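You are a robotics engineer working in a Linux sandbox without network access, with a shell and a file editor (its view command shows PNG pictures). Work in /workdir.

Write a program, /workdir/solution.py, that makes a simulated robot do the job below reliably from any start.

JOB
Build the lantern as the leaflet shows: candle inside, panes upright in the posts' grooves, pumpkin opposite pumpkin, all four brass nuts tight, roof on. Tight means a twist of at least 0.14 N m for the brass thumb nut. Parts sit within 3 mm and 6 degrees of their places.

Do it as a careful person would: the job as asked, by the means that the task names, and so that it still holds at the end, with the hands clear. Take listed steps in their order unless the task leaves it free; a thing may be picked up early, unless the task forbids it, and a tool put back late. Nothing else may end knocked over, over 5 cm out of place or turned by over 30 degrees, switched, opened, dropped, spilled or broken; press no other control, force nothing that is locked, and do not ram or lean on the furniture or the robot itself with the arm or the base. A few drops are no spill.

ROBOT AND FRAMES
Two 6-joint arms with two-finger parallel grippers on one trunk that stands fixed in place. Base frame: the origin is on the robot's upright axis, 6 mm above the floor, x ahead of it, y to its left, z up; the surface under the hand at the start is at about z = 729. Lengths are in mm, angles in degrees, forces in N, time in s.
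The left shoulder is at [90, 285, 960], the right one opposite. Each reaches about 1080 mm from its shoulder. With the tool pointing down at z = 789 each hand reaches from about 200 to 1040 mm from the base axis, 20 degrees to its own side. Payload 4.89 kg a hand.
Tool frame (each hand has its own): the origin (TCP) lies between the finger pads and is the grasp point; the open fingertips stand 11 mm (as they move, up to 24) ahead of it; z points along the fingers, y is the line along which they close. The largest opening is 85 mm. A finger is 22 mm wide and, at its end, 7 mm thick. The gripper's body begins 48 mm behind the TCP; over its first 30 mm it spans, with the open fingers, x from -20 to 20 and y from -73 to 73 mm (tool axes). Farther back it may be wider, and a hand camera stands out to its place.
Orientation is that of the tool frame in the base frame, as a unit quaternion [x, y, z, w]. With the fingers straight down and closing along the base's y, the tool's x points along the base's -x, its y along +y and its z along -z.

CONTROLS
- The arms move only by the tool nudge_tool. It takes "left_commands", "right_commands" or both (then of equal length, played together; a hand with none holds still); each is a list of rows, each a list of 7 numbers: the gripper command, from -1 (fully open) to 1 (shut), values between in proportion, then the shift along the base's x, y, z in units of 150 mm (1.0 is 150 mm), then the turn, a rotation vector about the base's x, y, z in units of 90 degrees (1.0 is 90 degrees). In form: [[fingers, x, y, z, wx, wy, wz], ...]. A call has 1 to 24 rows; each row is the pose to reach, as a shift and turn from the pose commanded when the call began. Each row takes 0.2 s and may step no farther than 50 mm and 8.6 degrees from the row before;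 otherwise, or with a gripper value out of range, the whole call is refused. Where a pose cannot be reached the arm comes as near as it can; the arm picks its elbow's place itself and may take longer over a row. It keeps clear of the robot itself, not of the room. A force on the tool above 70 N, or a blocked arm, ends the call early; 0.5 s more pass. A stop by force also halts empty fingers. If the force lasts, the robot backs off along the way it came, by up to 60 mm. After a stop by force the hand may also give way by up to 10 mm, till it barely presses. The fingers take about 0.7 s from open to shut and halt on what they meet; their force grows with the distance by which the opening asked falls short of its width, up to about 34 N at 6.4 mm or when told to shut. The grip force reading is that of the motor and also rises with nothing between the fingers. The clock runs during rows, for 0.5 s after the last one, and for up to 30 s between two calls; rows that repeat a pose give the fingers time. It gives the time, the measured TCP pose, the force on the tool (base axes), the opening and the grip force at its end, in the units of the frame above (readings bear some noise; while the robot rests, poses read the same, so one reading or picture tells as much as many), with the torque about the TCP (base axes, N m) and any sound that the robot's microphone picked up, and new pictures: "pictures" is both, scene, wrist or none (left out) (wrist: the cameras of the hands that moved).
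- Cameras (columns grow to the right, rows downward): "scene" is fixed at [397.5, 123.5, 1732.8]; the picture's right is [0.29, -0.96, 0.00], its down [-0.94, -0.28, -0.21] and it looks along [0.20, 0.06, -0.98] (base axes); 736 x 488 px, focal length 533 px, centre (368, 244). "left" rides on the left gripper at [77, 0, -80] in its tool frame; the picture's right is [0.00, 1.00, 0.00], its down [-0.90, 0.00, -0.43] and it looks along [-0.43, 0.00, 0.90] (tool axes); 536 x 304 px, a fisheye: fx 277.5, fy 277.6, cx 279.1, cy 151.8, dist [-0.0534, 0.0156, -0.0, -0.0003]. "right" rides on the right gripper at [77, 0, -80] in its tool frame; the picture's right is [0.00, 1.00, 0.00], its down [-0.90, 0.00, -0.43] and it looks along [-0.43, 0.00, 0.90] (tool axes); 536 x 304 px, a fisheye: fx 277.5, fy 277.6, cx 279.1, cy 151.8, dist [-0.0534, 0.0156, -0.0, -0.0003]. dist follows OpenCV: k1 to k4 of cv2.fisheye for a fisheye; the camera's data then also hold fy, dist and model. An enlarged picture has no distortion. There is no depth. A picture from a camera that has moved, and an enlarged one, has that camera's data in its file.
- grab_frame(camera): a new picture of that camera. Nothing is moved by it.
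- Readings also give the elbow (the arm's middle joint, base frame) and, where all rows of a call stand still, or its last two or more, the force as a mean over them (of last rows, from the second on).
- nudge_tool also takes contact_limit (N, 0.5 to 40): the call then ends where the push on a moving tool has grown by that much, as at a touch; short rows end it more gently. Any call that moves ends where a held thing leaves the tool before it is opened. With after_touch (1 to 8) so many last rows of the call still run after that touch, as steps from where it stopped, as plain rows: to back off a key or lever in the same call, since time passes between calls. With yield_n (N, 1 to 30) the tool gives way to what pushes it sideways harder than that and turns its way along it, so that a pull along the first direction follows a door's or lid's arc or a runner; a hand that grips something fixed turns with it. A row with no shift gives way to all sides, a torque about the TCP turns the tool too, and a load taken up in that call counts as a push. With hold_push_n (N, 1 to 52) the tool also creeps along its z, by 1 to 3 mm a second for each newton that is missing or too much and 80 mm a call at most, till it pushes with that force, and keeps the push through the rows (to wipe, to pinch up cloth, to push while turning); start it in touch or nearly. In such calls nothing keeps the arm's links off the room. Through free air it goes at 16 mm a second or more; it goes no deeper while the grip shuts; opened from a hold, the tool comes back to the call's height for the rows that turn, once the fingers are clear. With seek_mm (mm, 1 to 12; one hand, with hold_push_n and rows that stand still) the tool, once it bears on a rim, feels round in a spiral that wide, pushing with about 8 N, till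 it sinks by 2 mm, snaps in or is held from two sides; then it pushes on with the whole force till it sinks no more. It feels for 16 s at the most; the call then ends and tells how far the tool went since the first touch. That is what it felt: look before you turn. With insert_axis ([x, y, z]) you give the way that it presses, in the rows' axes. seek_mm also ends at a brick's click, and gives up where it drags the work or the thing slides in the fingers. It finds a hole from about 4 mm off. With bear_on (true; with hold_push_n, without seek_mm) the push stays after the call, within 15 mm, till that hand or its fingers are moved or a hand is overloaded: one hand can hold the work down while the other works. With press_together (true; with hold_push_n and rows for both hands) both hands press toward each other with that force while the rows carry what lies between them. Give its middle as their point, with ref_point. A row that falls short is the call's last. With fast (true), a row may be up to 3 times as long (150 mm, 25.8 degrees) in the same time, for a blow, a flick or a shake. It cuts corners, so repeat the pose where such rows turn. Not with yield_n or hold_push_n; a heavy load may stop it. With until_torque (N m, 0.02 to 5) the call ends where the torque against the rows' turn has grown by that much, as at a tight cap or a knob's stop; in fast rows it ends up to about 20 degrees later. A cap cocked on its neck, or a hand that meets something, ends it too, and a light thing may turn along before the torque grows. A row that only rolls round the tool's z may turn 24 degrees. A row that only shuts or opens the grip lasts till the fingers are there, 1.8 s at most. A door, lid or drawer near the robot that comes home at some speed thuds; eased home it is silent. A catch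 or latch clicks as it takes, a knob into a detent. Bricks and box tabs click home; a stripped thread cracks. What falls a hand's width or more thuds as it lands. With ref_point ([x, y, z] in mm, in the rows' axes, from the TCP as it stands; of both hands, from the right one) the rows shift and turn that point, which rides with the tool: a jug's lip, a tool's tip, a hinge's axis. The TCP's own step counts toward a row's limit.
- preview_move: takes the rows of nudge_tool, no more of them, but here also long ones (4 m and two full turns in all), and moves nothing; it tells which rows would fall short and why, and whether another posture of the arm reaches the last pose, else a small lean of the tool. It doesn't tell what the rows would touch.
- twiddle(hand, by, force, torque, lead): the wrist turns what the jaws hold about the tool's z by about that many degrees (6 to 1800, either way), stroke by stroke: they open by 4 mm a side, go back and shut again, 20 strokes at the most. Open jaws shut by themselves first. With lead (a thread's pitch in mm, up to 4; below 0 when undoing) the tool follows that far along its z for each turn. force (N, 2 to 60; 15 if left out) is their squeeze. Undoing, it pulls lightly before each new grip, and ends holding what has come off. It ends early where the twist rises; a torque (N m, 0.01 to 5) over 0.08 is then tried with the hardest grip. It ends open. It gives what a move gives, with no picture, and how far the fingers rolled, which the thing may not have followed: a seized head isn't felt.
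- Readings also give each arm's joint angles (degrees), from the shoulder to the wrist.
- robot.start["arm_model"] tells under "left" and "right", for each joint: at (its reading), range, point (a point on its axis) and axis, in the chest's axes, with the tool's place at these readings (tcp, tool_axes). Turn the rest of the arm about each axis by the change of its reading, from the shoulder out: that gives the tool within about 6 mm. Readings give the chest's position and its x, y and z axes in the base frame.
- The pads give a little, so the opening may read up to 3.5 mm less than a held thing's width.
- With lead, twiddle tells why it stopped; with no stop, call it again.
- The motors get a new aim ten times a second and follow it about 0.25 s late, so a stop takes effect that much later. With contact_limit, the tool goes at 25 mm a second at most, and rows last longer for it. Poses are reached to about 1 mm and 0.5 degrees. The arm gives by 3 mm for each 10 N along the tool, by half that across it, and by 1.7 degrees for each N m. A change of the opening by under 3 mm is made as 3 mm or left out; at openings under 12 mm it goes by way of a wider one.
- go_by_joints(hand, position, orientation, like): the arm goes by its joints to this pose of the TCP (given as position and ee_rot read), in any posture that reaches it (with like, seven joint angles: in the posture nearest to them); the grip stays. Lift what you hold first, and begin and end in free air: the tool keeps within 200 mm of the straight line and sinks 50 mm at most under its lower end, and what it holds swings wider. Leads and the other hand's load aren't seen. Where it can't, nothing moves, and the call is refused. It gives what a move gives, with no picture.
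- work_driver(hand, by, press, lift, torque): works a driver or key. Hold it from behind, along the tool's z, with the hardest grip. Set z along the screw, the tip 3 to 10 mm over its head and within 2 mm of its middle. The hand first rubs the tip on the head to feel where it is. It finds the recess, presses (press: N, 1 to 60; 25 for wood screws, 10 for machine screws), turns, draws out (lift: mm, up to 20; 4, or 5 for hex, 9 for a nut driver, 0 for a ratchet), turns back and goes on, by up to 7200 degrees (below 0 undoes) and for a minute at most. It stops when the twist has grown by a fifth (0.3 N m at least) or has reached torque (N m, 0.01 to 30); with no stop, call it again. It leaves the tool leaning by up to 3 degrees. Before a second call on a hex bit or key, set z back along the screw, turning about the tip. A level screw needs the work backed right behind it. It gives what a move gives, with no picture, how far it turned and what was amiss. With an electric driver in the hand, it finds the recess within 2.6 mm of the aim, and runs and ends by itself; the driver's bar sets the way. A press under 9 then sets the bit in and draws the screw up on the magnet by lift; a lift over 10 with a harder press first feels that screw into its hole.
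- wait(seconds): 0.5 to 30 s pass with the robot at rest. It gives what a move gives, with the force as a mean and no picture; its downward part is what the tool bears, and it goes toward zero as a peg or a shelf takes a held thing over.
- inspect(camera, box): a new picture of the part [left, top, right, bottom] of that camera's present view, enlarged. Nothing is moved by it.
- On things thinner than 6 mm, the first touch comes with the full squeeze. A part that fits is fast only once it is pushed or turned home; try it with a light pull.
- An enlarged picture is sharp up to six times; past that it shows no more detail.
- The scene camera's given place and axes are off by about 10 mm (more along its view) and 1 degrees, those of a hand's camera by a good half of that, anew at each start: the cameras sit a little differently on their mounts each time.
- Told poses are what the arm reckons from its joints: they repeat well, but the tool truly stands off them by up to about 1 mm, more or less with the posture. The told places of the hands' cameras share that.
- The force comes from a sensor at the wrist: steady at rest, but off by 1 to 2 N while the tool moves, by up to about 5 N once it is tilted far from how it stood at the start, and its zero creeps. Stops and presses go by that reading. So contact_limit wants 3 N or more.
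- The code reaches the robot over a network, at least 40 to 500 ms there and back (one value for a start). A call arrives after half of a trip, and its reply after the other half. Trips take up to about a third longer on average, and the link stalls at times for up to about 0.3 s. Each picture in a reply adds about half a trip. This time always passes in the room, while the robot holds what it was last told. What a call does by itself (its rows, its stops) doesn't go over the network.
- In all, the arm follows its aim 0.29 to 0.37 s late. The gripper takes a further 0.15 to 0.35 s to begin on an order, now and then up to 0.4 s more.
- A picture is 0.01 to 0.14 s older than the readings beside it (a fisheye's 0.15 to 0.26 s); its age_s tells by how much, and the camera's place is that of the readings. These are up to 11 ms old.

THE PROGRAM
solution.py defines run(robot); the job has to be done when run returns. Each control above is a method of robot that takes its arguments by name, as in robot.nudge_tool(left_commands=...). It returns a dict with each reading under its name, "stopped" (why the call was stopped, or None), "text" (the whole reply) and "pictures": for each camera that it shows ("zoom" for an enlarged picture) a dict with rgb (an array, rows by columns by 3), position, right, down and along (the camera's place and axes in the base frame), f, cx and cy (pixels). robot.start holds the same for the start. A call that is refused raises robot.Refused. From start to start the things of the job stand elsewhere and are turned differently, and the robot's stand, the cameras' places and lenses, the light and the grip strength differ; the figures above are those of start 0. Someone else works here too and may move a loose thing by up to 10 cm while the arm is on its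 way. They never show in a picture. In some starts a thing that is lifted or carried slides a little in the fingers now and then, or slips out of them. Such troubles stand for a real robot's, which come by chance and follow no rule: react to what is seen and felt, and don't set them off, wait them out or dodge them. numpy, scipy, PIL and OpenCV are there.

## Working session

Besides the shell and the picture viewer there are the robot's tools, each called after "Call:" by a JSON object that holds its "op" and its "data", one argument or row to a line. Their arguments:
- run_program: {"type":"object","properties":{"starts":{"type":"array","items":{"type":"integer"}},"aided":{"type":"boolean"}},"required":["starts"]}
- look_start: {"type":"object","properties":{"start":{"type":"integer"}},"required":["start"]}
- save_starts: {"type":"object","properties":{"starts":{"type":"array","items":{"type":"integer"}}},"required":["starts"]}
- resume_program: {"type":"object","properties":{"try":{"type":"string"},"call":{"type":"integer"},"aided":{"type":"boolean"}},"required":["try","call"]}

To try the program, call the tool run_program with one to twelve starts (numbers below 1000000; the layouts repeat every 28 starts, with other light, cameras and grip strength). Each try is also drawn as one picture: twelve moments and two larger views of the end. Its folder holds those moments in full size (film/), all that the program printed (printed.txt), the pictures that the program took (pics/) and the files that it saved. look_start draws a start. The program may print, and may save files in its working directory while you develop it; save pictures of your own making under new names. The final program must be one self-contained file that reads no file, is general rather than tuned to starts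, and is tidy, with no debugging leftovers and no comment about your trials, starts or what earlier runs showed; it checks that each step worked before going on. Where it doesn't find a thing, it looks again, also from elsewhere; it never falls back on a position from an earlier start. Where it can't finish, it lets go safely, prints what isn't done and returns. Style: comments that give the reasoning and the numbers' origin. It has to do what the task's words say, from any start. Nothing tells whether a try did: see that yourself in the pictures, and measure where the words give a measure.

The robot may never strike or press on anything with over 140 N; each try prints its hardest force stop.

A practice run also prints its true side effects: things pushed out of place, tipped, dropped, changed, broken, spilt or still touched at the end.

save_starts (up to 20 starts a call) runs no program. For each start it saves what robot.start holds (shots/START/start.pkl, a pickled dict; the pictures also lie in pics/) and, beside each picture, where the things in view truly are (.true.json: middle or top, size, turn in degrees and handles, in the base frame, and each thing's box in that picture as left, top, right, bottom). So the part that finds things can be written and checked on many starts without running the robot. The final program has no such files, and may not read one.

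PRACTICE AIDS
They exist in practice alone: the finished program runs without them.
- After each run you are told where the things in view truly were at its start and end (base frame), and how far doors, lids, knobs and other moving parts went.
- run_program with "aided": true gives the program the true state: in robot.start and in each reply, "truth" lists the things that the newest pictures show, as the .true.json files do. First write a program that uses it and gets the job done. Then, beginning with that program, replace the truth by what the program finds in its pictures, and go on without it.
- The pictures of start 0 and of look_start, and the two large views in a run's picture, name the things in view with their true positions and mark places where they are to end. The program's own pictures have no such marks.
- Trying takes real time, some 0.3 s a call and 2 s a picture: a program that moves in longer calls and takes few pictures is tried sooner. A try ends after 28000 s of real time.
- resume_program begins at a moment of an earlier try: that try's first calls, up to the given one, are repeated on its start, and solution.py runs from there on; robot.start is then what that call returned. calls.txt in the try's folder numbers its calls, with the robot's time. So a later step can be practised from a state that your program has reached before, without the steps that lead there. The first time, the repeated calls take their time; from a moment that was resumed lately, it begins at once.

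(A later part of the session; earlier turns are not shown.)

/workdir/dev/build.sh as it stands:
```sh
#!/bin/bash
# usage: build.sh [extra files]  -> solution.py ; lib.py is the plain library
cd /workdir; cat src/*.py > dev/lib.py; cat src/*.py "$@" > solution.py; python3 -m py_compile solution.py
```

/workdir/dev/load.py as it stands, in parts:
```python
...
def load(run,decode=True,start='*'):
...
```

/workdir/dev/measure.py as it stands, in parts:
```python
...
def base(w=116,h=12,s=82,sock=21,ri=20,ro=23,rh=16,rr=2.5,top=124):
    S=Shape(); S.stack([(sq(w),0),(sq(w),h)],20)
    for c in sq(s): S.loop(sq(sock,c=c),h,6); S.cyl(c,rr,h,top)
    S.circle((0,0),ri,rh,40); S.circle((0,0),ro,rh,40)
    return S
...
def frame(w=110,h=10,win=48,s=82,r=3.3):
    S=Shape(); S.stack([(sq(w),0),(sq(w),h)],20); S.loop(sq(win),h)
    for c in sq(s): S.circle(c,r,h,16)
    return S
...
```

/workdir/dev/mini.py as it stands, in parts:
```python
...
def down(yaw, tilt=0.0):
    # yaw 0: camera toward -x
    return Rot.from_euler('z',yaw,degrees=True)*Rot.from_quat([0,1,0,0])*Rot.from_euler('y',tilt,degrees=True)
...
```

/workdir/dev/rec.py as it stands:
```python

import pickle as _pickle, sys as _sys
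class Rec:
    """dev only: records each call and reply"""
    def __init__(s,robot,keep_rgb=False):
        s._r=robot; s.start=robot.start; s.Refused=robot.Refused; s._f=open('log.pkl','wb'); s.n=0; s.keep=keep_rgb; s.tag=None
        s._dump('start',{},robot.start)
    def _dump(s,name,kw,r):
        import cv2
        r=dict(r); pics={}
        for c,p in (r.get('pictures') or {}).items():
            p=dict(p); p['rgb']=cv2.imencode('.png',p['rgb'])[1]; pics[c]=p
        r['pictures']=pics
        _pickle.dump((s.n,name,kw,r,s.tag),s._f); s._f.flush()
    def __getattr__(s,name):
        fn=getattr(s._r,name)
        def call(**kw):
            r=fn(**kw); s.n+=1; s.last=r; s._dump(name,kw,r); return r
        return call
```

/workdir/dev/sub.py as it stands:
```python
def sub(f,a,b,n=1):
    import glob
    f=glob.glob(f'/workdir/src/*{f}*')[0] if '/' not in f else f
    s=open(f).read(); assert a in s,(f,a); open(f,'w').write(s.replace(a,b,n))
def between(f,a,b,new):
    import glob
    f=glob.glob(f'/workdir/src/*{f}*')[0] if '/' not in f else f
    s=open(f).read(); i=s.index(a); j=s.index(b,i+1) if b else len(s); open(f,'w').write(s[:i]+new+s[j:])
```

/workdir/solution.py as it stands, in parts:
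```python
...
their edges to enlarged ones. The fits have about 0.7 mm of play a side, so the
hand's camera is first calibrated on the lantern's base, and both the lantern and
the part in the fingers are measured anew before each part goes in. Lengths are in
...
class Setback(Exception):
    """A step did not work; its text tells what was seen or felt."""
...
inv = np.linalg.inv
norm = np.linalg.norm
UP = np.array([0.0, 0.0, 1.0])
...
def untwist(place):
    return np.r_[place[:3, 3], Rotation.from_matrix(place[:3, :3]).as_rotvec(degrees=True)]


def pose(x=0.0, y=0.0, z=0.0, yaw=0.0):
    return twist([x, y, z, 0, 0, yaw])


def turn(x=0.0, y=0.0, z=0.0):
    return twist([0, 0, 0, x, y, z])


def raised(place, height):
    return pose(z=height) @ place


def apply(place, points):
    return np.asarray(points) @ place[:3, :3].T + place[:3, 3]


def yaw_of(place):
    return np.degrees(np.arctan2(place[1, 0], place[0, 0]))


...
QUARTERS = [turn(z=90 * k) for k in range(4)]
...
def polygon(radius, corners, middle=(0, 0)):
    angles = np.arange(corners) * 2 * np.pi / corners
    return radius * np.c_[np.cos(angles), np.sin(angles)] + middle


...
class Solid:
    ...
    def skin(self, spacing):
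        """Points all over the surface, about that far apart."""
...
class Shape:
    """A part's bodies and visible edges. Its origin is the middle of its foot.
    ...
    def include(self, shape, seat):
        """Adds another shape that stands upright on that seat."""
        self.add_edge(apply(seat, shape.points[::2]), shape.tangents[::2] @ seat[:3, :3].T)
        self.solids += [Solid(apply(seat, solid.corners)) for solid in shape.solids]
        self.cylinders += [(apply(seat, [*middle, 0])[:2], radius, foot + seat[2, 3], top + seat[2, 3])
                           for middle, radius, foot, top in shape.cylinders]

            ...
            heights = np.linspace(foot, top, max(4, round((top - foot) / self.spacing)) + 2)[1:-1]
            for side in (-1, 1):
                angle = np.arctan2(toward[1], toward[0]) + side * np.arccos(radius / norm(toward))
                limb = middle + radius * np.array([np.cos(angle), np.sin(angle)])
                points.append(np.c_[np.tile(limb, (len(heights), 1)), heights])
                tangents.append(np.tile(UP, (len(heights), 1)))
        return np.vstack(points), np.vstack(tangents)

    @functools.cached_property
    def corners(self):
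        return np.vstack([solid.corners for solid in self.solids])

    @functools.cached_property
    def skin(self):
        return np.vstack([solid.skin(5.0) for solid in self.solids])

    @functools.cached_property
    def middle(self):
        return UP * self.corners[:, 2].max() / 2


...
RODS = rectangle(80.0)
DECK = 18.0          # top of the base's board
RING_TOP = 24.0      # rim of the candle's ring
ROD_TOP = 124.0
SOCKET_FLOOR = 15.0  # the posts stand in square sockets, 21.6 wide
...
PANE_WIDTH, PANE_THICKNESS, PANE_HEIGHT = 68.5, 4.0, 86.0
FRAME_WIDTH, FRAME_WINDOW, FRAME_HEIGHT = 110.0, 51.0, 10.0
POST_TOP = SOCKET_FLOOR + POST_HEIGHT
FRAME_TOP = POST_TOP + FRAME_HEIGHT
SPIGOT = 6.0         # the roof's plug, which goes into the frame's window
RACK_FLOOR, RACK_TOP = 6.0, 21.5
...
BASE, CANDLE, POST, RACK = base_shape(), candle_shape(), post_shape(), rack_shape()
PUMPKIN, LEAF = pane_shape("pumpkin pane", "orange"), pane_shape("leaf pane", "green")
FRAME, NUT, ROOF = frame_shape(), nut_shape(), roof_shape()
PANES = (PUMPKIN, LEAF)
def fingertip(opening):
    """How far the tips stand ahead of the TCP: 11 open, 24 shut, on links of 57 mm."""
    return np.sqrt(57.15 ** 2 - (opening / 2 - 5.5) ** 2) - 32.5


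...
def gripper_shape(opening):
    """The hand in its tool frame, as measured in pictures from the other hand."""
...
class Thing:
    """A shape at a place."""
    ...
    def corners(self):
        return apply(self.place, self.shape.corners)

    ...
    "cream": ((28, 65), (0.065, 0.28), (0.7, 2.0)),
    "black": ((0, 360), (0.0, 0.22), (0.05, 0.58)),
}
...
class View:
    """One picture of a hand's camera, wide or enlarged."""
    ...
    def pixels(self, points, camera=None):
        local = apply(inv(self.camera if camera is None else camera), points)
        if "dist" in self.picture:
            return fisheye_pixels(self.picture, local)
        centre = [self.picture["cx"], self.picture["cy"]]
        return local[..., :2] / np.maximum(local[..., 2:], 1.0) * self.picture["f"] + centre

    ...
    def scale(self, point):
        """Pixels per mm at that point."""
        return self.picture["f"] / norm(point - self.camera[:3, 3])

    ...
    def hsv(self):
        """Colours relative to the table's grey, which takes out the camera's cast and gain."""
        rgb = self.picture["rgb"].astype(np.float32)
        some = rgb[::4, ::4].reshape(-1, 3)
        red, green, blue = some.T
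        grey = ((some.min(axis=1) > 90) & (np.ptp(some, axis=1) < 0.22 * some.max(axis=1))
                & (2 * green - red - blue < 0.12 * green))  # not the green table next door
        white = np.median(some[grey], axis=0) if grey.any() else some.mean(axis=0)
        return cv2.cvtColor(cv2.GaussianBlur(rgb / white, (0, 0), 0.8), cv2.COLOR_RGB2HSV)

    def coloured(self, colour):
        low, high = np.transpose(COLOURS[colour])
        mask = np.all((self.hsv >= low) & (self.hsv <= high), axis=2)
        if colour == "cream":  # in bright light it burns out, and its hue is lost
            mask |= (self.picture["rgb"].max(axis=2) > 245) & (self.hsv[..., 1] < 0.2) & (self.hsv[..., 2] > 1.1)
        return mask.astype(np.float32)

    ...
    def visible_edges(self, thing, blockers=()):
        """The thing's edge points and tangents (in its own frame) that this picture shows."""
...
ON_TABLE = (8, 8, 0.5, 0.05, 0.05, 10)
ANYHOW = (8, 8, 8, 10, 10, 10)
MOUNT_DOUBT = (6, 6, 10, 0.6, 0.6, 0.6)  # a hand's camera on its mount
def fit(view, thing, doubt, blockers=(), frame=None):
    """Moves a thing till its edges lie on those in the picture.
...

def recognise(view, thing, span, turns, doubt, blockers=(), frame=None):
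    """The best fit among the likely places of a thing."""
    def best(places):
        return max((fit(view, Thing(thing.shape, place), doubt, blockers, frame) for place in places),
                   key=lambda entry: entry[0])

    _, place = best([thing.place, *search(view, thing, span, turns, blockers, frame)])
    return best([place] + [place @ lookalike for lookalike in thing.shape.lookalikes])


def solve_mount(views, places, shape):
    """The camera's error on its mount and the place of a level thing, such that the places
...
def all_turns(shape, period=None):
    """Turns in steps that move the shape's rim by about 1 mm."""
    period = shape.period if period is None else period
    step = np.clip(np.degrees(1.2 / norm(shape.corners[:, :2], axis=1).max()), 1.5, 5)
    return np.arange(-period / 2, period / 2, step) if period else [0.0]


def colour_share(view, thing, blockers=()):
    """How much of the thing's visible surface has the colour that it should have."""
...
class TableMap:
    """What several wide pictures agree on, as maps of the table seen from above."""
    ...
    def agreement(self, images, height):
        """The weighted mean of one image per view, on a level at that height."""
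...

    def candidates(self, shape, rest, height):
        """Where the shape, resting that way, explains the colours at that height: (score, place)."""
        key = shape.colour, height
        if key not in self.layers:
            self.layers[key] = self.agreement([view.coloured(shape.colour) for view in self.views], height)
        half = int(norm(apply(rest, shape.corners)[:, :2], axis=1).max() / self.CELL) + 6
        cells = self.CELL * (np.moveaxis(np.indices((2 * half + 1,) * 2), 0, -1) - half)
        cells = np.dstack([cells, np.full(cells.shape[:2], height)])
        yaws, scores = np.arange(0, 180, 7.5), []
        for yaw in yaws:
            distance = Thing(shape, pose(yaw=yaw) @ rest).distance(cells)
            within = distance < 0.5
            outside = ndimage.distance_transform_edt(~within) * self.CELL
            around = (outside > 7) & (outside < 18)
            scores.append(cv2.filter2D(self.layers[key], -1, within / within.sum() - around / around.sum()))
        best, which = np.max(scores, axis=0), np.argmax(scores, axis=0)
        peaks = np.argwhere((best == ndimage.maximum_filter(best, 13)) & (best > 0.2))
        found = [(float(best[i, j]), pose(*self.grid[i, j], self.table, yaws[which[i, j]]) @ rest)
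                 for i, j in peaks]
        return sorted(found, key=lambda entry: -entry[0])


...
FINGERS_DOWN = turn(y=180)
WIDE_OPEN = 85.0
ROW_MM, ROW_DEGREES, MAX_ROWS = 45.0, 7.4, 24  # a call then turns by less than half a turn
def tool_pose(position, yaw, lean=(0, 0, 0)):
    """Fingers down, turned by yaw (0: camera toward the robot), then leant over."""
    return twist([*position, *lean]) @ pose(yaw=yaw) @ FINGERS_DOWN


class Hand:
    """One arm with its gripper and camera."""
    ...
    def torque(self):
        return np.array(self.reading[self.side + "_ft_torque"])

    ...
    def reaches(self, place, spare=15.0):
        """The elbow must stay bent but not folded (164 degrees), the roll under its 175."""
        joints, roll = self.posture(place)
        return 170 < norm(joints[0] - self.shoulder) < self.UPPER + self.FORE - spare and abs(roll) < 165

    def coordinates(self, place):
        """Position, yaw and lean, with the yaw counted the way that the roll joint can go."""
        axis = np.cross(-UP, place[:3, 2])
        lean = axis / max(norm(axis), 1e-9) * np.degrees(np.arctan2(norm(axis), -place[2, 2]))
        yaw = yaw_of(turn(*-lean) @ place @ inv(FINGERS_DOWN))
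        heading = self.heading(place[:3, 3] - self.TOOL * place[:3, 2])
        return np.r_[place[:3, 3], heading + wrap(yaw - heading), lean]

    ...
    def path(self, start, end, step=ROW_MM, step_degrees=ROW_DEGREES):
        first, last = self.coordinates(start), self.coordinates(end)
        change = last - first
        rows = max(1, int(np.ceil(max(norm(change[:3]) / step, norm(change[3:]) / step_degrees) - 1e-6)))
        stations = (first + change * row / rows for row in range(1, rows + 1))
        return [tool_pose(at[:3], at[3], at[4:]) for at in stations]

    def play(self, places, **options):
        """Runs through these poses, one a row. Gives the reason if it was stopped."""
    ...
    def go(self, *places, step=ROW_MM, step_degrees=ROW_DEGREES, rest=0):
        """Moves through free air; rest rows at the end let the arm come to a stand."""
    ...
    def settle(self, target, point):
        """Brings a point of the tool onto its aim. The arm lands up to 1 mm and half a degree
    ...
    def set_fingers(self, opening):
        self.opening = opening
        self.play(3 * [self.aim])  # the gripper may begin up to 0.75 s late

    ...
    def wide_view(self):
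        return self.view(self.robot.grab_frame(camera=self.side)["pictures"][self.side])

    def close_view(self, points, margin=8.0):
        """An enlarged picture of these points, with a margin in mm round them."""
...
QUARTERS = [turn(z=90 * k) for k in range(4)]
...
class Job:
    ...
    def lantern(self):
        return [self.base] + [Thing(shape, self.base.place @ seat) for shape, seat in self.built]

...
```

View /workdir/tmp/m1.png

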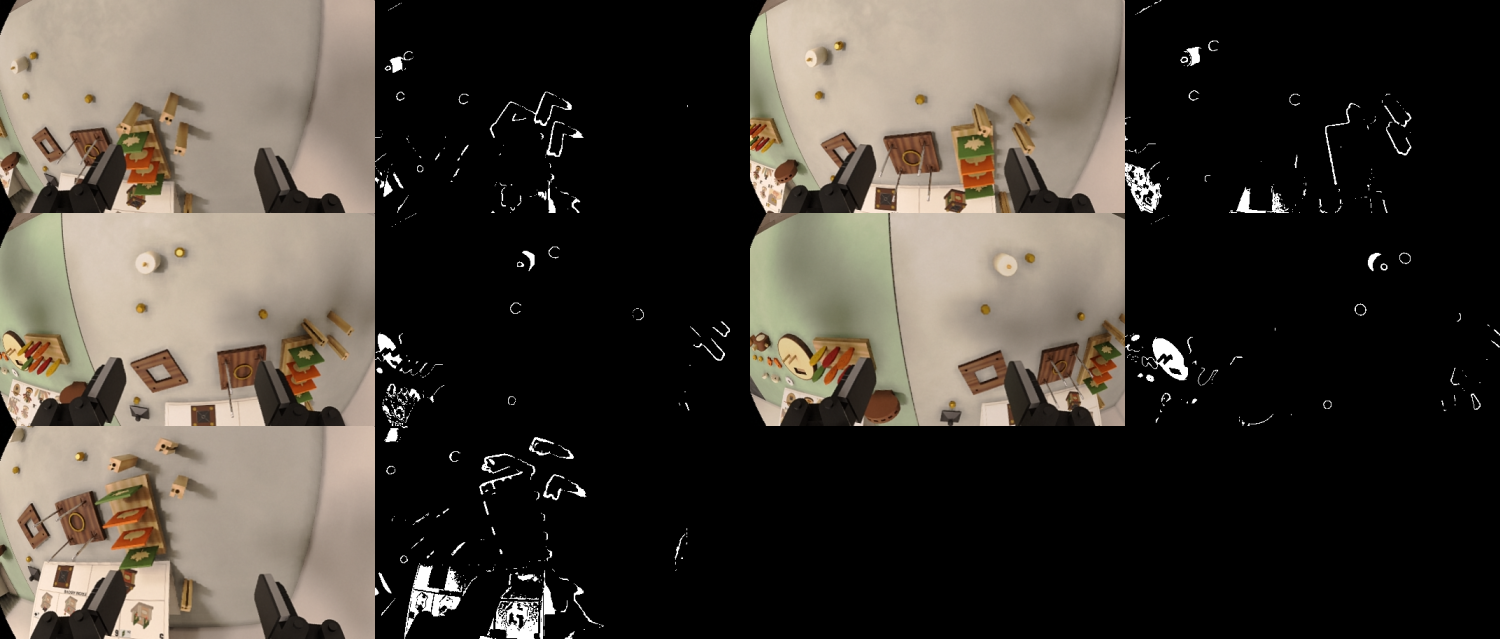

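```bash
cd /workdir && PYTHONPATH=dev python3 - <<'E'
from sub import *
between('view','        if colour == "cream":','        return mask.astype','''        if colour == "cream":  # in bright light it loses its hue, but outshines the table round it
            mask |= (self.hsv[..., 1] < 0.2) & (self.hsv[..., 2] > 1.1 * np.maximum(self.surroundings, 1.0))
''')
sub('view','''    def coloured(self, colour):''','''    @functools.cached_property
    def surroundings(self):
        """The usual brightness round each pixel, over about 20 degrees of the view."""
        levels = (100 * self.hsv[..., 2]).clip(0, 255).astype(np.uint8)
        return cv2.medianBlur(levels, min(int(self.picture["f"] / 6), 127) * 2 + 1) / 100

    def coloured(self, colour):''')
sub('view','''    "black":''','''    "amber": ((25, 52), (0.3, 1.0), (0.3, 2.0)),
    "grey": ((0, 360), (0.0, 0.12), (0.55, 1.3)),
    "black":''')
sub('view','< 0.22 * some','< 0.27 * some')
between('fit','    def candidates(self',None,'''    def layer(self, colour, height):
        if (colour, height) not in self.layers:
            self.layers[colour, height] = self.agreement([view.coloured(colour) for view in self.views], height)
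        return self.layers[colour, height]

    def match(self, thing, colour, height):
        """For each cell, how well that colour fills the thing's section at that height, and only that."""
        half = int(norm(thing.corners[:, :2], axis=1).max() / self.CELL) + 6
        cells = self.CELL * (np.moveaxis(np.indices((2 * half + 1,) * 2), 0, -1) - half)
        within = thing.distance(np.dstack([cells, np.full(cells.shape[:2], height)])) < 0.5
        outside = ndimage.distance_transform_edt(~within) * self.CELL
        around = (outside > 7) & (outside < 18)
        return cv2.filter2D(self.layer(colour, height), -1, within / within.sum() - around / around.sum())

    def candidates(self, shape, rest, sections):
        """Where the shape, resting that way, explains the (colour, height) sections: (score, place)."""
        yaws = np.arange(0, 180, 7.5)
        scores = [np.mean([self.match(Thing(shape, pose(yaw=yaw) @ rest), *section) for section in sections], axis=0)
                  for yaw in yaws]
        best, which = np.max(scores, axis=0), np.argmax(scores, axis=0)
        peaks = np.argwhere((best == ndimage.maximum_filter(best, 13)) & (best > 0.15))
        return [(float(best[i, j]), pose(*self.grid[i, j], self.table, yaws[which[i, j]]) @ rest) for i, j in peaks]

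    def bare_spots(self):
        """Points of the table, 20 mm apart, each with its distance from what is not bare table."""
        room = ndimage.distance_transform_edt(self.layer("grey", 0) > 0.5) * self.CELL
        return zip(self.grid[::5, ::5].reshape(-1, 2), room[::5, ::5].ravel())


''')
E
cat > src/35_kit.py <<'E'
# ---------------------------------------------------------------- the kit

class Handling:
    """How a part is gripped and where it may catch on its way in.

    width is what the jaws read on it, tips the height of the fingertips over its foot, yaws
    the ways that the hand may face, catches the heights over its seat at which it meets an edge.
    """

    def __init__(self, width, tips, yaws, catches, aside=0.0):
        self.width, self.catches = width, catches
        self.opening = width + 11.0
        self.grasps = [tool_pose((0, aside, tips + fingertip(width)), yaw) for yaw in yaws]
        if aside:
            self.grasps = [quarter @ grasp for quarter in QUARTERS for grasp in self.grasps]


PANE_HANDLING = Handling(PANE_THICKNESS, 56.0, (0, 180), (POST_TOP - DECK,))
HANDLING = {
    CANDLE: Handling(38.0, 16.0, range(0, 360, 15), (RING_TOP - DECK,)),
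    POST: Handling(20.0, 58.0, range(0, 360, 90), (ROD_TOP - SOCKET_FLOOR, DECK - SOCKET_FLOOR)),
    PUMPKIN: PANE_HANDLING,
    LEAF: PANE_HANDLING,
    # The frame is wider than the jaws open, so one finger goes into its window.
    FRAME: Handling(29.5, 1.8, (0, 180), (ROD_TOP - POST_TOP,), aside=(FRAME_WIDTH + FRAME_WINDOW) / 4),
    NUT: Handling(19.6, 3.5, range(0, 360, 45), (ROD_TOP - FRAME_TOP,)),
    ROOF: Handling(17.0, 24.5, range(0, 360, 15), (SPIGOT,)),
}

# The leaflet's steps, each with its parts' seats on the base.
STEPS = {
    CANDLE: [pose(z=DECK)],
    POST: [quarter @ pose(*RODS[2], SOCKET_FLOOR) for quarter in QUARTERS],
    PUMPKIN: [quarter @ pose(0, RODS[2, 1], DECK) for quarter in QUARTERS[0::2]],
    LEAF: [quarter @ pose(0, RODS[2, 1], DECK) for quarter in QUARTERS[1::2]],
    FRAME: [pose(z=POST_TOP)],
    NUT: [quarter @ pose(*RODS[2], FRAME_TOP) for quarter in QUARTERS],
    ROOF: [pose(z=FRAME_TOP - SPIGOT)],
}

# How things rest before they are used, and the colours of their sections at some heights.
RESTS = {
    BASE: [(pose(), [("walnut", 15)])],
    RACK: [(pose(), [("pine", 18)])],
    CANDLE: [(pose(), [("cream", 36), ("amber", 51)])],
    POST: [(pose(), [("pine", 45), ("pine", 80)])],
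    PUMPKIN: [(pose(z=RACK_FLOOR), [("orange", 82)])],
    LEAF: [(pose(z=RACK_FLOOR), [("green", 82)])],
    FRAME: [(pose(), [("walnut", 7)])],
    NUT: [(pose(), [("brass", 10)])],
    ROOF: [(pose(), [("black", 7.5)])],
}

PITCH = 0.8         # M5
THREAD_START = 5.0  # a nut drops over the rod's tip and meets the thread this far over its seat
TIGHT = 0.14        # N m, as the job asks


def equivalents(shape, place):
    return [place @ turn(z=angle) for angle in range(0, 360, shape.period or 15)]


def clearance(place, opening, things):
    """The least distance between the hand at that place and these things."""
    near = [thing.skin for thing in things if norm((thing.middle - place[:3, 3])[:2]) < 220]
    return Thing(gripper_shape(round(opening)), place).distance(np.vstack(near)).min() if near else np.inf


E
cat > src/40_job.py <<'E'
# ---------------------------------------------------------------- the job

# Heights over the table.
SWEEP = 285.0   # the TCP for wide pictures; the leaflet leans back out of its way
LOOK = 220.0    # the TCP for a first close picture
CRUISE = 180.0  # the TCP of an empty hand: its tips clear the finished lantern
CARRY = 155.0   # the foot of a carried part: 20 over the nuts
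SWEEP_ROWS = (430.0, 590.0, 750.0)  # each picture shows some 300 mm of the table's depth

TOUCH = 4.0  # N; the force reads up to 2 N off while the arm moves
# Sideways offsets at which a part that caught is tried again; the fits have 0.5 mm of play a side.
PROBES = np.vstack([polygon(0.55, 4), [0, 0], polygon(1.0, 8), polygon(1.7, 12)])


class Job:
    def __init__(self, robot):
        self.robot = robot
        self.left, self.right = Hand(robot, "left"), Hand(robot, "right")
        self.hand = self.right
        self.table = 735.0   # the stated height, till the camera has measured it
        self.chart = None    # the last sweep
        self.loose = []      # what it suggests is on the table, likeliest first
        self.lantern = None  # the base with all that is built on it
        self.built = []      # (shape, seat)
        self.open_seats = {shape: list(seats) for shape, seats in STEPS.items()}

    # -- getting about

    def over(self, place, height):
        return raised(place, self.table + height - place[2, 3])

    def travel(self, place, rest=1):
        """Up, across and down."""
        hand = self.hand
        height = max(CRUISE, hand.aim[2, 3] - self.table, place[2, 3] - self.table)
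        hand.go(self.over(hand.aim, height), self.over(place, height), place, step=30 if hand.load else ROW_MM, rest=rest)

    def park(self):
        """Out to the hand's own side, where the other arm can pass."""
        aside = 30 if self.hand is self.left else -180
        self.travel(self.over(tool_pose(self.hand.shoulder + [300, aside, 0], 0), SWEEP + 80), rest=0)

    def use(self, hand):
        if hand is not self.hand:
            self.park()
            self.hand = hand

    def hand_for(self, point):
        for hand in (self.left, self.right):
            if hand.reaches(self.over(tool_pose(point, 0), LOOK)):
                return hand
        return None

    def around(self, thing):
        return [other for other in (*self.loose, self.lantern)
                if other is not thing and other and norm(other.middle - thing.middle) < 250]

    def blockers(self, thing):
        """What may hide a part of it; a false hint in its very place must not."""
        return [other for other in self.around(thing)
                if other.distance(thing.middle) > 0 and thing.distance(other.middle) > 0]

    # -- finding things

    def sweep(self, attempt=0):
        """Wide pictures from a grid between the places where the hands started; later attempts shift it."""
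        hand, views = self.hand, []
        columns = np.linspace(self.left.home[1, 3], self.right.home[1, 3] - 60, 4 + attempt % 2)
        for x in np.array(SWEEP_ROWS) - (0, 110, 50)[attempt % 3]:
            for y in columns:
                station = self.over(tool_pose((x, y, 0), 0), SWEEP)
                while not hand.reaches(station, spare=30):
                    station[:2, 3] += 0.02 * (hand.shoulder[:2] + [450, 0] - station[:2, 3])
                self.travel(station, rest=2)
                views.append(hand.wide_view())
            columns = columns[::-1]
        self.chart = TableMap(views, self.table)

    def hints(self, shape):
        """Places where the last sweep shows the shape's colours, likeliest first."""
        found = []
        for rest, sections in RESTS[shape]:
            for score, place in self.chart.candidates(shape, rest, sections):
                thing = Thing(shape, place)
                if self.lantern and shape is not BASE:
                    offset = apply(inv(self.lantern.place), thing.middle)[:2]
                    if abs(offset).max() < 62:
                        continue
                    score -= max(0, norm(offset) - 400) / 1000  # another kit lies on the next table
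                if self.hand_for(thing.middle):
                    found.append((score, thing))
        return [thing for _, thing in sorted(found, key=lambda entry: -entry[0])]

    def take_stock(self):
        self.loose = self.hints(RACK)[:2]
        for shape, seats in self.open_seats.items():
            self.loose += self.hints(shape)[:len(seats) - (self.hand.load is shape)]

    def look_at(self, thing, margin):
        """A close picture, from no farther out than the sweep went: a hint may be the leaflet's print."""
        x, y, _ = thing.middle
        self.travel(self.over(tool_pose((min(x - 40, SWEEP_ROWS[-1]), y, 0), 0), SWEEP if self.hand.load else LOOK))
        return self.hand.close_view(thing.corners, margin)

    def find_lantern(self):
        shape = self.lantern.shape if self.lantern else BASE
        doubt = ON_TABLE if self.hand.calibrated else (8, 8, 15, 1, 1, 5)
        for attempt in range(3):
            self.sweep(attempt)
            for hint in self.hints(BASE)[:4]:
                if self.hand_for(hint.middle) is not self.hand:
                    continue
                thing = Thing(shape, hint.place)
                view = self.look_at(thing, 30)
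                heights = (0,) if self.hand.calibrated else (-14, 0, 14)
                quality, thing.place = max((recognise(view, Thing(shape, raised(hint.place, height)), 28, all_turns(shape), doubt, view.held)
                                            for height in heights), key=lambda entry: entry[0])
                self.note("lantern?", quality, untwist(thing.place))
                if quality > 0.55:
                    self.lantern = thing
                    return
        raise Setback("the lantern's base is not to be seen")

    def calibrate(self, thing):
        """Finds how the camera sits on the hand, from pictures of one thing taken from all round.

        Turning the hand tells the camera's sideways place, leaning it the camera's height, and
        changing the distance and stepping aside tell its direction.
        """
        hand, views, places = self.hand, [], []
        stations = [(280, 0, 0, 0), (250, -70, 0, 0), (300, -130, 0, 0), (330, -60, 25, 0), (300, 0, 0, 120),
                    (420, 0, 0, 0), (300, 0, -15, 0), (330, 0, 30, 0), (300, 0, 0, -120), (330, 60, 25, 0),
                    (300, 130, 0, 0), (250, 70, 0, 0), (220, 0, 0, 0)]
        for distance, yaw, lean, aside in stations:
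            tool = turn(z=yaw) @ turn(y=-lean) @ FINGERS_DOWN
            tool[:3, 3] = thing.place[:3, 3] + BASE.middle - apply(tool @ hand.mount, [-aside, 0, distance])
            # Small parts may lie beside the leaflet, where the camera must not swing outward.
            if not hand.reaches(tool) or (abs(yaw) > 90 and thing is not self.lantern):
                continue
            hand.go(tool, rest=2)
            view = hand.close_view(thing.corners, 20)
            quality, place = recognise(view, thing, 20, [0], (8, 8, 15, 1, 1, 0.5))
            if quality > 0.5:
                views.append(view)
                places.append(place)
                thing.place = place
        if len(views) < 6:
            raise Setback(f"the {thing.shape.name} was lost from sight while the camera was calibrated")
        hand.mount_error, thing.place = solve_mount(views, places, thing.shape)
        hand.calibrated = True
        self.note("calibrated", len(views), untwist(hand.mount_error), untwist(thing.place))

    def prepare(self):
        self.use(self.left)
        self.find_lantern()
        self.calibrate(self.lantern)
        self.table = self.lantern.place[2, 3]
        self.chart = TableMap(self.chart.views, self.table)
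        self.take_stock()

    def confirm(self, thing):
        """Looks closely whether a hint is that part, and measures it."""
        self.use(self.hand_for(thing.middle) or self.hand)
        span, doubt = (14, ON_TABLE) if self.hand.calibrated else (26, (8, 8, 15, 1, 1, 5))
        view, blockers = self.look_at(thing, span + 6), self.blockers(thing)
        quality, place = recognise(view, thing, span, all_turns(thing.shape), doubt, blockers)
        share = colour_share(view, Thing(thing.shape, place), blockers)
        self.note(thing.shape.name + "?", quality, share, untwist(place))
        if quality < 0.55 or share < 0.35:
            return False
        thing.place = place
        if not self.hand.calibrated:
            self.calibrate(thing)
        return True

    def find(self, shape):
        def elbow_room(thing):  # one close neighbour leaves a way to grip it, two may not
            return min(70, sorted([norm(other.middle - thing.middle) for other in self.around(thing)] + [70, 70])[1])

        for attempt in range(4):
            known = sorted((thing for thing in self.loose if thing.shape is shape), key=elbow_room, reverse=True)
            if attempt == 0:
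                hints = known[:1]  # if that one is gone, others may have moved too
            else:
                hints = known + self.hints(shape)[len(known):len(known) + 2 * attempt]
            for thing in hints:
                confirmed = self.confirm(thing)
                self.loose = [thing] * confirmed + [other for other in self.loose if other is not thing]
                if confirmed:
                    return thing
            if attempt < 3:
                self.use(self.left)
                self.sweep(attempt)
                self.take_stock()
        raise Setback(f"no {shape.name} is to be seen")

    def measure_lantern(self):
        """It stands loose on the table, and gives way to every part that goes in."""
        view = self.hand.close_view(self.lantern.corners)
        blockers, doubt = self.blockers(self.lantern) + view.held, (4, 4, 0.02, 0.005, 0.005, 3)
        for span, turns in ((4, [0]), (20, np.arange(-21, 22, 1.5))):
            quality, place = recognise(view, self.lantern, span, turns, doubt, blockers)
            self.note("  lantern", quality, untwist(inv(self.lantern.place) @ place)[[0, 1, 5]])
            if quality > 0.5:
                self.lantern.place = place
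                return view
        return None

    # -- handling parts

    def awkwardness(self, place, opening, obstacles):
        """What speaks against a pose of the hand: a camera turned toward the leaflet, little room."""
        if not (self.hand.reaches(place) and self.hand.reaches(self.over(place, LOOK), spare=5)):
            return np.inf
        return (self.hand.coordinates(place)[3] / 90) ** 2 + max(0, 12 - clearance(place, opening, obstacles)) ** 2 / 8

    def choose_grasp(self, thing, targets):
        """The least awkward grasp that brings the thing to one of the targets, and that target's number."""
        handling = HANDLING[thing.shape]
        obstacles = [other for other in (*self.loose, self.lantern) if other is not thing]
        picks = sorted(((self.awkwardness(thing.place @ grasp, handling.opening, self.blockers(thing)), grasp)
                        for grasp in handling.grasps), key=lambda option: option[0])
        options = [(cost + self.awkwardness(target @ grasp, handling.opening, obstacles), grasp, number)
                   for cost, grasp in picks[:4] for number, target in enumerate(targets)]
        cost, grasp, number = min(options, key=lambda option: option[0])
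        self.note("  cost", cost)
        return (grasp, number) if np.isfinite(cost) else (None, None)

    def pick(self, thing, grasp):
        hand, shape = self.hand, thing.shape
        handling, blockers = HANDLING[shape], self.blockers(thing)
        hand.opening = handling.opening
        self.travel(self.over(thing.place @ grasp, thing.corners[:, 2].max() - self.table + 35))
        # Someone may have moved it meanwhile; from here it is also measured best.
        quality, place = recognise(hand.close_view(thing.corners), thing, 3, [0], ON_TABLE, blockers)
        change, thing.place = untwist(inv(thing.place) @ place), place
        self.note("  again", quality, change)
        if quality < 0.5 or (shape.period and norm(change[3:]) > 10):
            raise Setback(f"the {shape.name} is not as it was seen")
        if not shape.period:
            thing.place = place @ turn(z=-change[5])
        if hand.play(hand.path(hand.aim, raised(thing.place @ grasp, 3), step=10), contact_limit=TOUCH):
            raise Setback(f"the fingers touched something on their way to the {shape.name}")
        hand.settle(thing.place @ grasp, np.zeros(3))
        hand.set_fingers(0)
        if abs(hand.width - handling.width) > 2.5:
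            raise Setback(f"the jaws read {hand.width} mm, which is not the {shape.name}")
        # While it stands on the table its height is known, so one picture gives the rest.
        view = hand.close_view(thing.corners)
        quality, thing.place = recognise(view, thing, 2, [0], (2, 2, 0.3, 0.3, 0.3, 2), blockers, alike=False)
        hand.load, hand.grip = shape, inv(view.tool) @ thing.place
        hand.grip_seen = inv(view.tool) @ fit(view, thing, IN_FINGERS, blockers, view.tool)[1]
        self.note("  gripped", quality, hand.width, untwist(hand.grip @ grasp))
        self.loose.remove(thing)
        hand.go(raised(hand.aim, 25), step=8)
        hand.go(raised(hand.aim, self.table + CARRY - 25 - thing.corners[:, 2].min()), step=25)

    def measure_load(self):
        """Checks that the part is still held, and how; tells whether it has slid."""
        hand, shape = self.hand, self.hand.load
        if hand.width < HANDLING[shape].width - 3:
            raise Setback(f"the {shape.name} has slipped out")
        view = hand.close_view(apply(hand.tool @ hand.grip, shape.corners), 12)
        before = Thing(shape, view.tool @ hand.grip_seen)
        quality, place = fit(view, before, IN_FINGERS, frame=view.tool)
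        # Between the pads it can only slide along them, and turn about the line that they close on.
        pads = view.tool @ pose(z=12) @ turn(x=90)
        other = recognise(view, before, 10, np.arange(-15, 15.1, 1.5), (3, 3, 0.3, 0.3, 0.3, 5), frame=pads, alike=False)
        if other[0] > quality + 0.05:
            quality, place = other
        points = view.visible_edges(before)[0]
        moved = norm(view.pixels(apply(place, points)) - view.pixels(apply(before.place, points)), axis=1).mean()
        self.note("  load", quality, moved, untwist(inv(view.tool) @ place @ inv(hand.grip_seen)), hand.width)
        if quality < 0.4:
            raise Setback(f"the {shape.name} has turned in the fingers")
        if moved < 0.3 * view.scale(before.middle):
            return False
        hand.grip, hand.grip_seen = inv(view.tool) @ place @ inv(hand.grip_seen) @ hand.grip, inv(view.tool) @ place
        return True

    def carry(self, target):
        self.travel(self.over(target, CARRY) @ inv(self.hand.grip))

    def lower(self, target, catches):
        """Feels the held part straight down onto the target. Where it catches on an edge, it is
        lifted and tried a little to the side; sliding it would drag the lantern along."""
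        hand, middle, offset, probes = self.hand, np.zeros(2), np.zeros(2), list(PROBES)

        def tool_at(height):
            return pose(*offset, height) @ target @ inv(hand.grip)

        start, lowest = max(catches, default=3) + 4, np.inf
        hand.go(tool_at(start + 6), step=15, rest=1)
        self.measure_load()
        while probes:
            hand.settle(tool_at(start), hand.grip[:3, 3])
            heights = [start]
            while heights[-1] > -4:  # a stop takes 0.3 s, so it goes at 5 mm/s near every edge
                gap = min(heights[-1] - edge for edge in (*catches, 0) if heights[-1] - edge > -4)
                heights.append(heights[-1] - np.clip(gap - 4, 1, 25))
            touched = hand.play([tool_at(height) for height in heights[1:]], contact_limit=TOUCH)
            height = (hand.tool @ hand.grip - target)[2, 3]
            self.note("  lowered", offset, untwist(inv(target) @ hand.tool @ hand.grip), bool(touched))
            if hand.width < HANDLING[hand.load].width - 3:
                return  # it has slid out, perhaps home; the next picture tells
            if height < 1.7:
                return
            if height < lowest - 5:  # it has passed an edge, so this offset was about right
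                middle, probes, lowest = offset, list(PROBES), height
            start = height + 2.5
            hand.go(tool_at(start))
            offset = middle + probes.pop(0)
        raise Setback(f"the {hand.load.name} catches {height:.0f} mm over its seat")

    def let_go(self):
        hand = self.hand
        hand.set_fingers(min(WIDE_OPEN, hand.width + 11) if hand.opening == 0 else hand.opening)
        hand.load = None
        hand.go(self.over(hand.aim, max(CRUISE + 20, hand.aim[2, 3] - self.table)), step=20)
        hand.opening = WIDE_OPEN

    def free_spot(self, thing):
        """A bare place near the thing that both this hand and the left one reach."""
        radius = norm(thing.shape.corners[:, :2], axis=1).max()
        others = [other for other in (*self.loose, self.lantern) if other is not thing]
        taken = np.vstack([other.skin[::5, :2] for other in others])
        spots = []
        for spot, room in self.chart.bare_spots():
            above = self.over(tool_pose((*spot, 0), 0), LOOK)
            if (room > radius and taken[:, 0].min() < spot[0] < self.lantern.middle[0] + 30
                    and norm(spot - self.lantern.middle[:2]) < 350
                    and self.left.reaches(above, spare=60) and self.hand.reaches(above, spare=60)):
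                room = min(room, norm(taken - spot, axis=1).min(), radius + 70)
                spots.append((room - 0.05 * norm(spot - thing.middle[:2]), *spot))
        if not spots:
            raise Setback(f"there is no room to set the {thing.shape.name} down")
        return max(spots)[1:]

    def bring_near(self, thing):
        """The right hand sets a part down within the left one's reach."""
        spot = self.free_spot(thing)
        targets = [pose(*spot, self.table, yaw_of(thing.place) + change) for change in (0, -30, 30)]
        grasp, number = self.choose_grasp(thing, targets)
        if grasp is None:
            raise Setback(f"the {thing.shape.name} is out of reach")
        self.pick(thing, grasp)
        self.set_down(targets[number])

    def set_down(self, target):
        self.carry(target)
        self.lower(target, ())
        self.loose.insert(0, Thing(self.hand.load, target))
        self.let_go()

    # -- building

    def opening_for(self, shape, seat, view):
        """Where a part has to go in: panes follow their two posts, the roof the frame."""
        guide = POST if shape in PANES else FRAME if shape is ROOF else None
        parts = [Thing(built, self.lantern.place @ place) for built, place in self.built]
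        target, ends, shifts = self.lantern.place @ seat, [], []
        for part in parts:
            if part.shape is guide and norm((part.middle - target[:3, 3])[:2]) < 50:
                blockers = [other for other in parts if other is not part] + view.held + [Thing(BASE, self.lantern.place)]
                quality, place = fit(view, part, (0.5, 0.5, 0.05, 0.4, 0.4, 1.5), blockers)
                shifts.append(apply(place - part.place, 2 * guide.middle)[:2].clip(-1, 1) * (quality > 0.5))
        self.note("  guides", *shifts)
        return pose(*np.mean(shifts, axis=0)) @ target if shifts else target

    def insert(self, seat):
        hand, shape = self.hand, self.hand.load
        for attempt in range(3):
            # From 70 mm farther on, the camera sees the lantern clear of a wide part.
            above = self.lantern.place @ seat
            beyond = -70 * (above @ inv(hand.grip))[:3, 0] * (shape in (FRAME, ROOF)) * 0
            self.carry(pose(*beyond) @ above)
            self.measure_load()
            view = self.measure_lantern()
            if view:
                break
            self.find_lantern()
            self.take_stock()
        else:
            raise Setback("the lantern is not where it was seen")
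        target, catches = self.opening_for(shape, seat, view), HANDLING[shape].catches
        if shape is NUT:
            self.lower(raised(target, THREAD_START), [catch - THREAD_START for catch in catches])
            self.screw_down()
        else:
            self.lower(target, catches)
        self.let_go()

    def screw_down(self):
        """Runs the held nut down its rod and tightens it.

        The lantern would turn along before the nut is tight, so the hand presses it onto the
        table for the last turns.
        """
        hand = self.hand
        nut = hand.tool @ hand.grip
        # A quarter turn about the nut's own axis catches the thread, however it sits in the fingers.
        hand.go(*[pose(*nut[:3, 3], -angle) @ pose(*-nut[:3, 3]) @ hand.aim for angle in (20, 40, 60)])
        hand.load = None
        x, y, seat = *nut[:2, 3], self.table + FRAME_TOP + HANDLING[NUT].grasps[0][2, 3] + 1
        gap, heading = nut[2, 3] - self.table - FRAME_TOP - PITCH / 6, hand.heading(nut[:3, 3])

        def tool_at(roll, press=0.0):
            return tool_pose((x, y, seat + gap - press), heading + roll)

        def regrip(roll):
            hand.set_fingers(HANDLING[NUT].opening)
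            hand.go(tool_at(hand.coordinates(hand.aim)[3] - heading))
            hand.go(tool_at(roll), step_degrees=23)
            hand.set_fingers(0)

        seated = False
        while not seated:
            if gap < -2:
                raise Setback("the nut turns without getting tight")
            regrip(157.5)
            for roll in (0, -157.5):
                gap -= PITCH * 157.5 / 360
                press = 1.5 * (gap < 2)
                rows = [raised(row, tool_at(roll, press)[2, 3] - row[2, 3]) for row in hand.path(hand.aim, tool_at(roll))]
                seated = hand.play(rows, until_torque=0.05)
                if seated:
                    break
        self.note("  seated", gap, hand.torque[2], hand.force)
        regrip(60)
        slack, best = hand.torque[2], 0
        for roll in range(60, -60, -6):
            hand.go(tool_at(roll, 2.5), rest=1)
            best = max(best, hand.torque[2] - slack)
            self.note("    twist", roll, hand.torque[2] - slack, hand.force, hand.width)
            if best > 1.5 * TIGHT:
                break
        if best < 1.2 * TIGHT:
            raise Setback(f"the nut takes only {best:.2f} N m")

    def check(self, shape, seat):
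        """Looks whether the part sits where it should."""
        self.look_at(self.lantern, 10)
        part = Thing(shape, self.lantern.place @ seat)
        self.loose.append(part)
        self.measure_lantern()
        self.loose.remove(part)
        part.place = self.lantern.place @ seat
        view = self.hand.close_view(part.corners)
        turns = all_turns(shape) if shape is NUT else [0]
        quality, place = recognise(view, part, 3, turns, (0.7, 0.7, 3, 1, 1, 3), [self.lantern])
        self.note("  sits", quality, untwist(inv(part.place) @ place), self.hand.reading["clock"])
        return inv(self.lantern.place) @ place

    def add_part(self, shape):
        thing, seats = self.find(shape), self.open_seats[shape]
        ways = [(number, way) for number, seat in enumerate(seats) for way in equivalents(shape, seat)]
        grasp, choice = None, None
        if self.hand is self.left:
            grasp, choice = self.choose_grasp(thing, [self.lantern.place @ way for _, way in ways])
        if grasp is None:
            self.bring_near(thing)
            return
        number, seat = ways[choice]
        self.pick(thing, grasp)
        self.insert(seat)
        found = self.check(shape, seat)
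        if shape is NUT:
            seat = pose(*seat[:3, 3], yaw_of(found))
        del seats[number]
        self.built.append((shape, seat))
        self.lantern.shape = Shape("lantern")
        for part in ((BASE, pose()), *self.built):
            self.lantern.shape.include(*part)

    def recover(self):
        hand = self.hand
        if hand.load and hand.width > HANDLING[hand.load].width - 3:
            raise RuntimeError("holding")
        self.let_go()

    def build(self):
        if not self.left.calibrated:
            self.prepare()
        for shape, seats in self.open_seats.items():
            setbacks = 0
            while seats:
                self.checkpoint()
                try:
                    self.add_part(shape)
                except Setback as setback:
                    print(f"{shape.name}: {setback}")
                    setbacks += 1
                    self.recover()
                    if setbacks > 1:
                        raise
        self.park()


E
cat > dev/hooks.py <<'E'

np.set_printoptions(precision=2,suppress=True,linewidth=200,formatter={'float':lambda x:f'{x:.2f}'})
SHAPES={s.name:s for s in (BASE,POST,PUMPKIN,LEAF,CANDLE,FRAME,ROOF,NUT,RACK)}
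import builtins as _b
_notes=open('notes.txt','w'); _short=[]
def _note(self,*a):
    _b.print(self.robot.n,*[f'{x:.2f}' if isinstance(x,(float,np.floating)) else x for x in a],file=_notes,flush=True)
Job.note=_note
def print(*a):
    _b.print('!!',*a,file=_notes,flush=True); _b.print(*[str(x)[:150] for x in a])
def _checkpoint(job):
    st=dict(table=job.table,loose=[(t.shape.name,t.place) for t in job.loose],lantern=job.lantern.place,built=[(s.name,p) for s,p in job.built],
        seats={s.name:v for s,v in job.open_seats.items()},hand=job.hand.side,
        hands={h.side:{k:v for k,v in h.__dict__.items() if k not in('robot','load')} for h in(job.left,job.right)},
        views=[(dict(v.picture,rgb=cv2.imencode('.png',v.picture['rgb'])[1]),v.hand.side) for v in job.chart.views] if getattr(job,'_saved',None) is not job.chart else job._savedn)
    if isinstance(st['views'],list): job._saved,job._savedn=job.chart,job.robot.n
    for h in st['hands'].values(): h.pop('lens'); h['reading']={k:v for k,v in h['reading'].items() if k!='pictures'}
    with open('states.pkl','ab') as f: _pickle.dump((job.robot.n,st),f)
    job.note('checkpoint')
Job.checkpoint=_checkpoint
def resumed_job(robot,run,call):
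    """a Job as it was at that checkpoint of an earlier try"""
    robot.start=_pickle.load(open(f'/workdir/runs/{run}/log.pkl','rb'))[3]
    for p in robot.start['pictures'].values(): p['rgb']=cv2.imdecode(p['rgb'],1)
    job=Job(Rec(robot)); S={}
    with open(f'/workdir/runs/{run}/states.pkl','rb') as f:
        while f.peek(1): n,s=_pickle.load(f); S[n]=s
    st=S[call]; job.table=st['table']; job.loose=[Thing(SHAPES[n],p) for n,p in st['loose']]; job.built=[(SHAPES[n],p) for n,p in st['built']]
    job.lantern=Thing(Shape('lantern'),st['lantern'])
    for part in ((BASE,pose()),*job.built): job.lantern.shape.include(*part)
    job.open_seats={SHAPES[n]:v for n,v in st['seats'].items()}; job.hand=getattr(job,st['hand'])
    for side,d in st['hands'].items(): getattr(job,side).__dict__.update(d)
    V=st['views'] if isinstance(st['views'],list) else S[st['views']]['views']
    V=[View(dict(p,rgb=cv2.imdecode(p['rgb'],1)),getattr(job,side)) for p,side in V]
    for v in V: v.opening=85
    job.chart=TableMap(V,job.table)
    return job
E
cat > tmp/full.py <<'E'
def run(robot):
    try: Job(Rec(robot)).build()
    except Setback as e: print('GAVE UP',e)
E
PYTHONPATH=dev python3 - <<'E'
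from sub import *
sub('fit','def recognise(view, thing, span, turns, doubt, blockers=(), frame=None):','def recognise(view, thing, span, turns, doubt, blockers=(), frame=None, alike=True):')
sub('fit','for lookalike in thing.shape.lookalikes])','for lookalike in thing.shape.lookalikes if alike])')
sub('fit','ANYHOW = (8, 8, 8, 10, 10, 10)','IN_FINGERS = (3, 0.3, 3, 0.3, 5, 0.3)')
E
dev/build.sh dev/rec.py dev/hooks.py tmp/full.py; python3 -m pyflakes solution.py 2>&1 | head; df -h . | tail -1; du -sh runs/009_start0
```

```text
python3.13: No module named pyflakes
/dev/vda        252G  1.8G   80G   3% /
70M	runs/009_start0
```

Call:
{"op": "run_program", "data": {
  "starts": [12],
  "aided": true
}}

```text
start 12: the program crashed; ended at 890 s after 644 calls; force stops 0; side effects: lantern pane1 is still touched; picture: runs/014_start12/film.png
truly, at the start (base frame, mm): lantern base middle [655.0, 220.0, 791.0], turned 10.0 degrees; grooved post middle [531.0, 368.0, 774.0], turned -113.0 degrees; grooved post middle [508.0, 447.0, 774.0], turned -27.0 degrees; grooved post middle [577.0, 467.0, 774.0], turned -106.0 degrees; grooved post middle [823.0, 476.0, 774.0], turned 168.0 degrees; pumpkin pane middle [630.0, 367.0, 778.0], turned -80.0 degrees; leaf pane middle [587.0, 359.0, 778.0], turned -80.0 degrees; pumpkin pane middle [674.0, 375.0, 778.0], turned -80.0 degrees; leaf pane middle [717.0, 383.0, 778.0], turned -80.0 degrees; battery candle middle [400.0, 16.0, 760.0], turned -48.0 degrees; lantern frame middle [677.0, 13.0, 734.0], turned -64.0 degrees; lantern roof middle [859.0, -73.0, 750.0], turned -96.0 degrees; brass thumb nut middle [508.0, 247.0, 739.0], turned -120.0 degrees; brass thumb nut middle [793.0, -69.0,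 739.0], turned 177.0 degrees; brass thumb nut middle [385.0, 73.0, 739.0], turned -25.0 degrees; brass thumb nut middle [498.0, -11.0, 739.0], turned 27.0 degrees
truly, at the end (base frame, mm): lantern base middle [651.0, 225.0, 791.0], turned 13.0 degrees; grooved post middle [681.0, 274.0, 789.0], turned -166.0 degrees; grooved post middle [621.0, 178.0, 789.0], turned 13.0 degrees; grooved post middle [604.0, 255.0, 789.0], turned -77.0 degrees; grooved post middle [699.0, 196.0, 789.0], turned 102.0 degrees; pumpkin pane middle [642.0, 264.0, 790.0], turned 13.0 degrees; leaf pane middle [693.0, 229.0, 871.0], turned -80.0 degrees; pumpkin pane middle [659.0, 187.0, 790.0], turned 12.0 degrees; leaf pane middle [717.0, 382.0, 778.0], turned -80.0 degrees; battery candle middle [651.0, 225.0, 777.0], turned -18.0 degrees; lantern frame middle [677.0, 13.0, 734.0], turned -64.0 degrees; lantern roof middle [859.0, -73.0, 750.0], turned -96.0 degrees; brass thumb nut middle [508.0, 247.0, 739.0], turned -120.0 degrees; brass thumb nut middle [793.0, -69.0, 739.0], turned 177.0 degrees; brass thumb nut middle [385.0, 73.0, 739.0], turned -25.0 degrees; brass thumb nut middle [498.0, -11.0, 739.0], turned 27.0 degrees
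leaf pane: the leaf pane catches 90 mm over its seat
Traceback (most recent call last):
  File "solution.py", line 1422, in build
    self.add_part(shape)
    ~~~~~~~~~~~~~^^^^^^^
  File "solution.py", line 1398, in add_part
    self.insert(seat)
    ~~~~~~~~~~~^^^^^^
  File "solution.py", line 1323, in insert
    self.lower(target, catches)
    ~~~~~~~~~~^^^^^^^^^^^^^^^^^
  File "solution.py", line 1246, in lower
    raise Setback(f"the {hand.load.name} catches {height:.0f} mm over its seat")
<run_path>.Setback: the leaf pane catches 90 mm over its seat

During handling of the above exception, another exception occurred:

Traceback (most recent call last):
  File "solution.py", line 1489, in run
    try: Job(Rec(robot)).build()
         ~~~~~~~~~~~~~~~~~~~~~^^
  File "solution.py", line 1426, in build
    self.recover()
    ~~~~~~~~~~~~^^
  File "solution.py", line 1411, in recover
    raise RuntimeError("holding")
RuntimeError: holding
```

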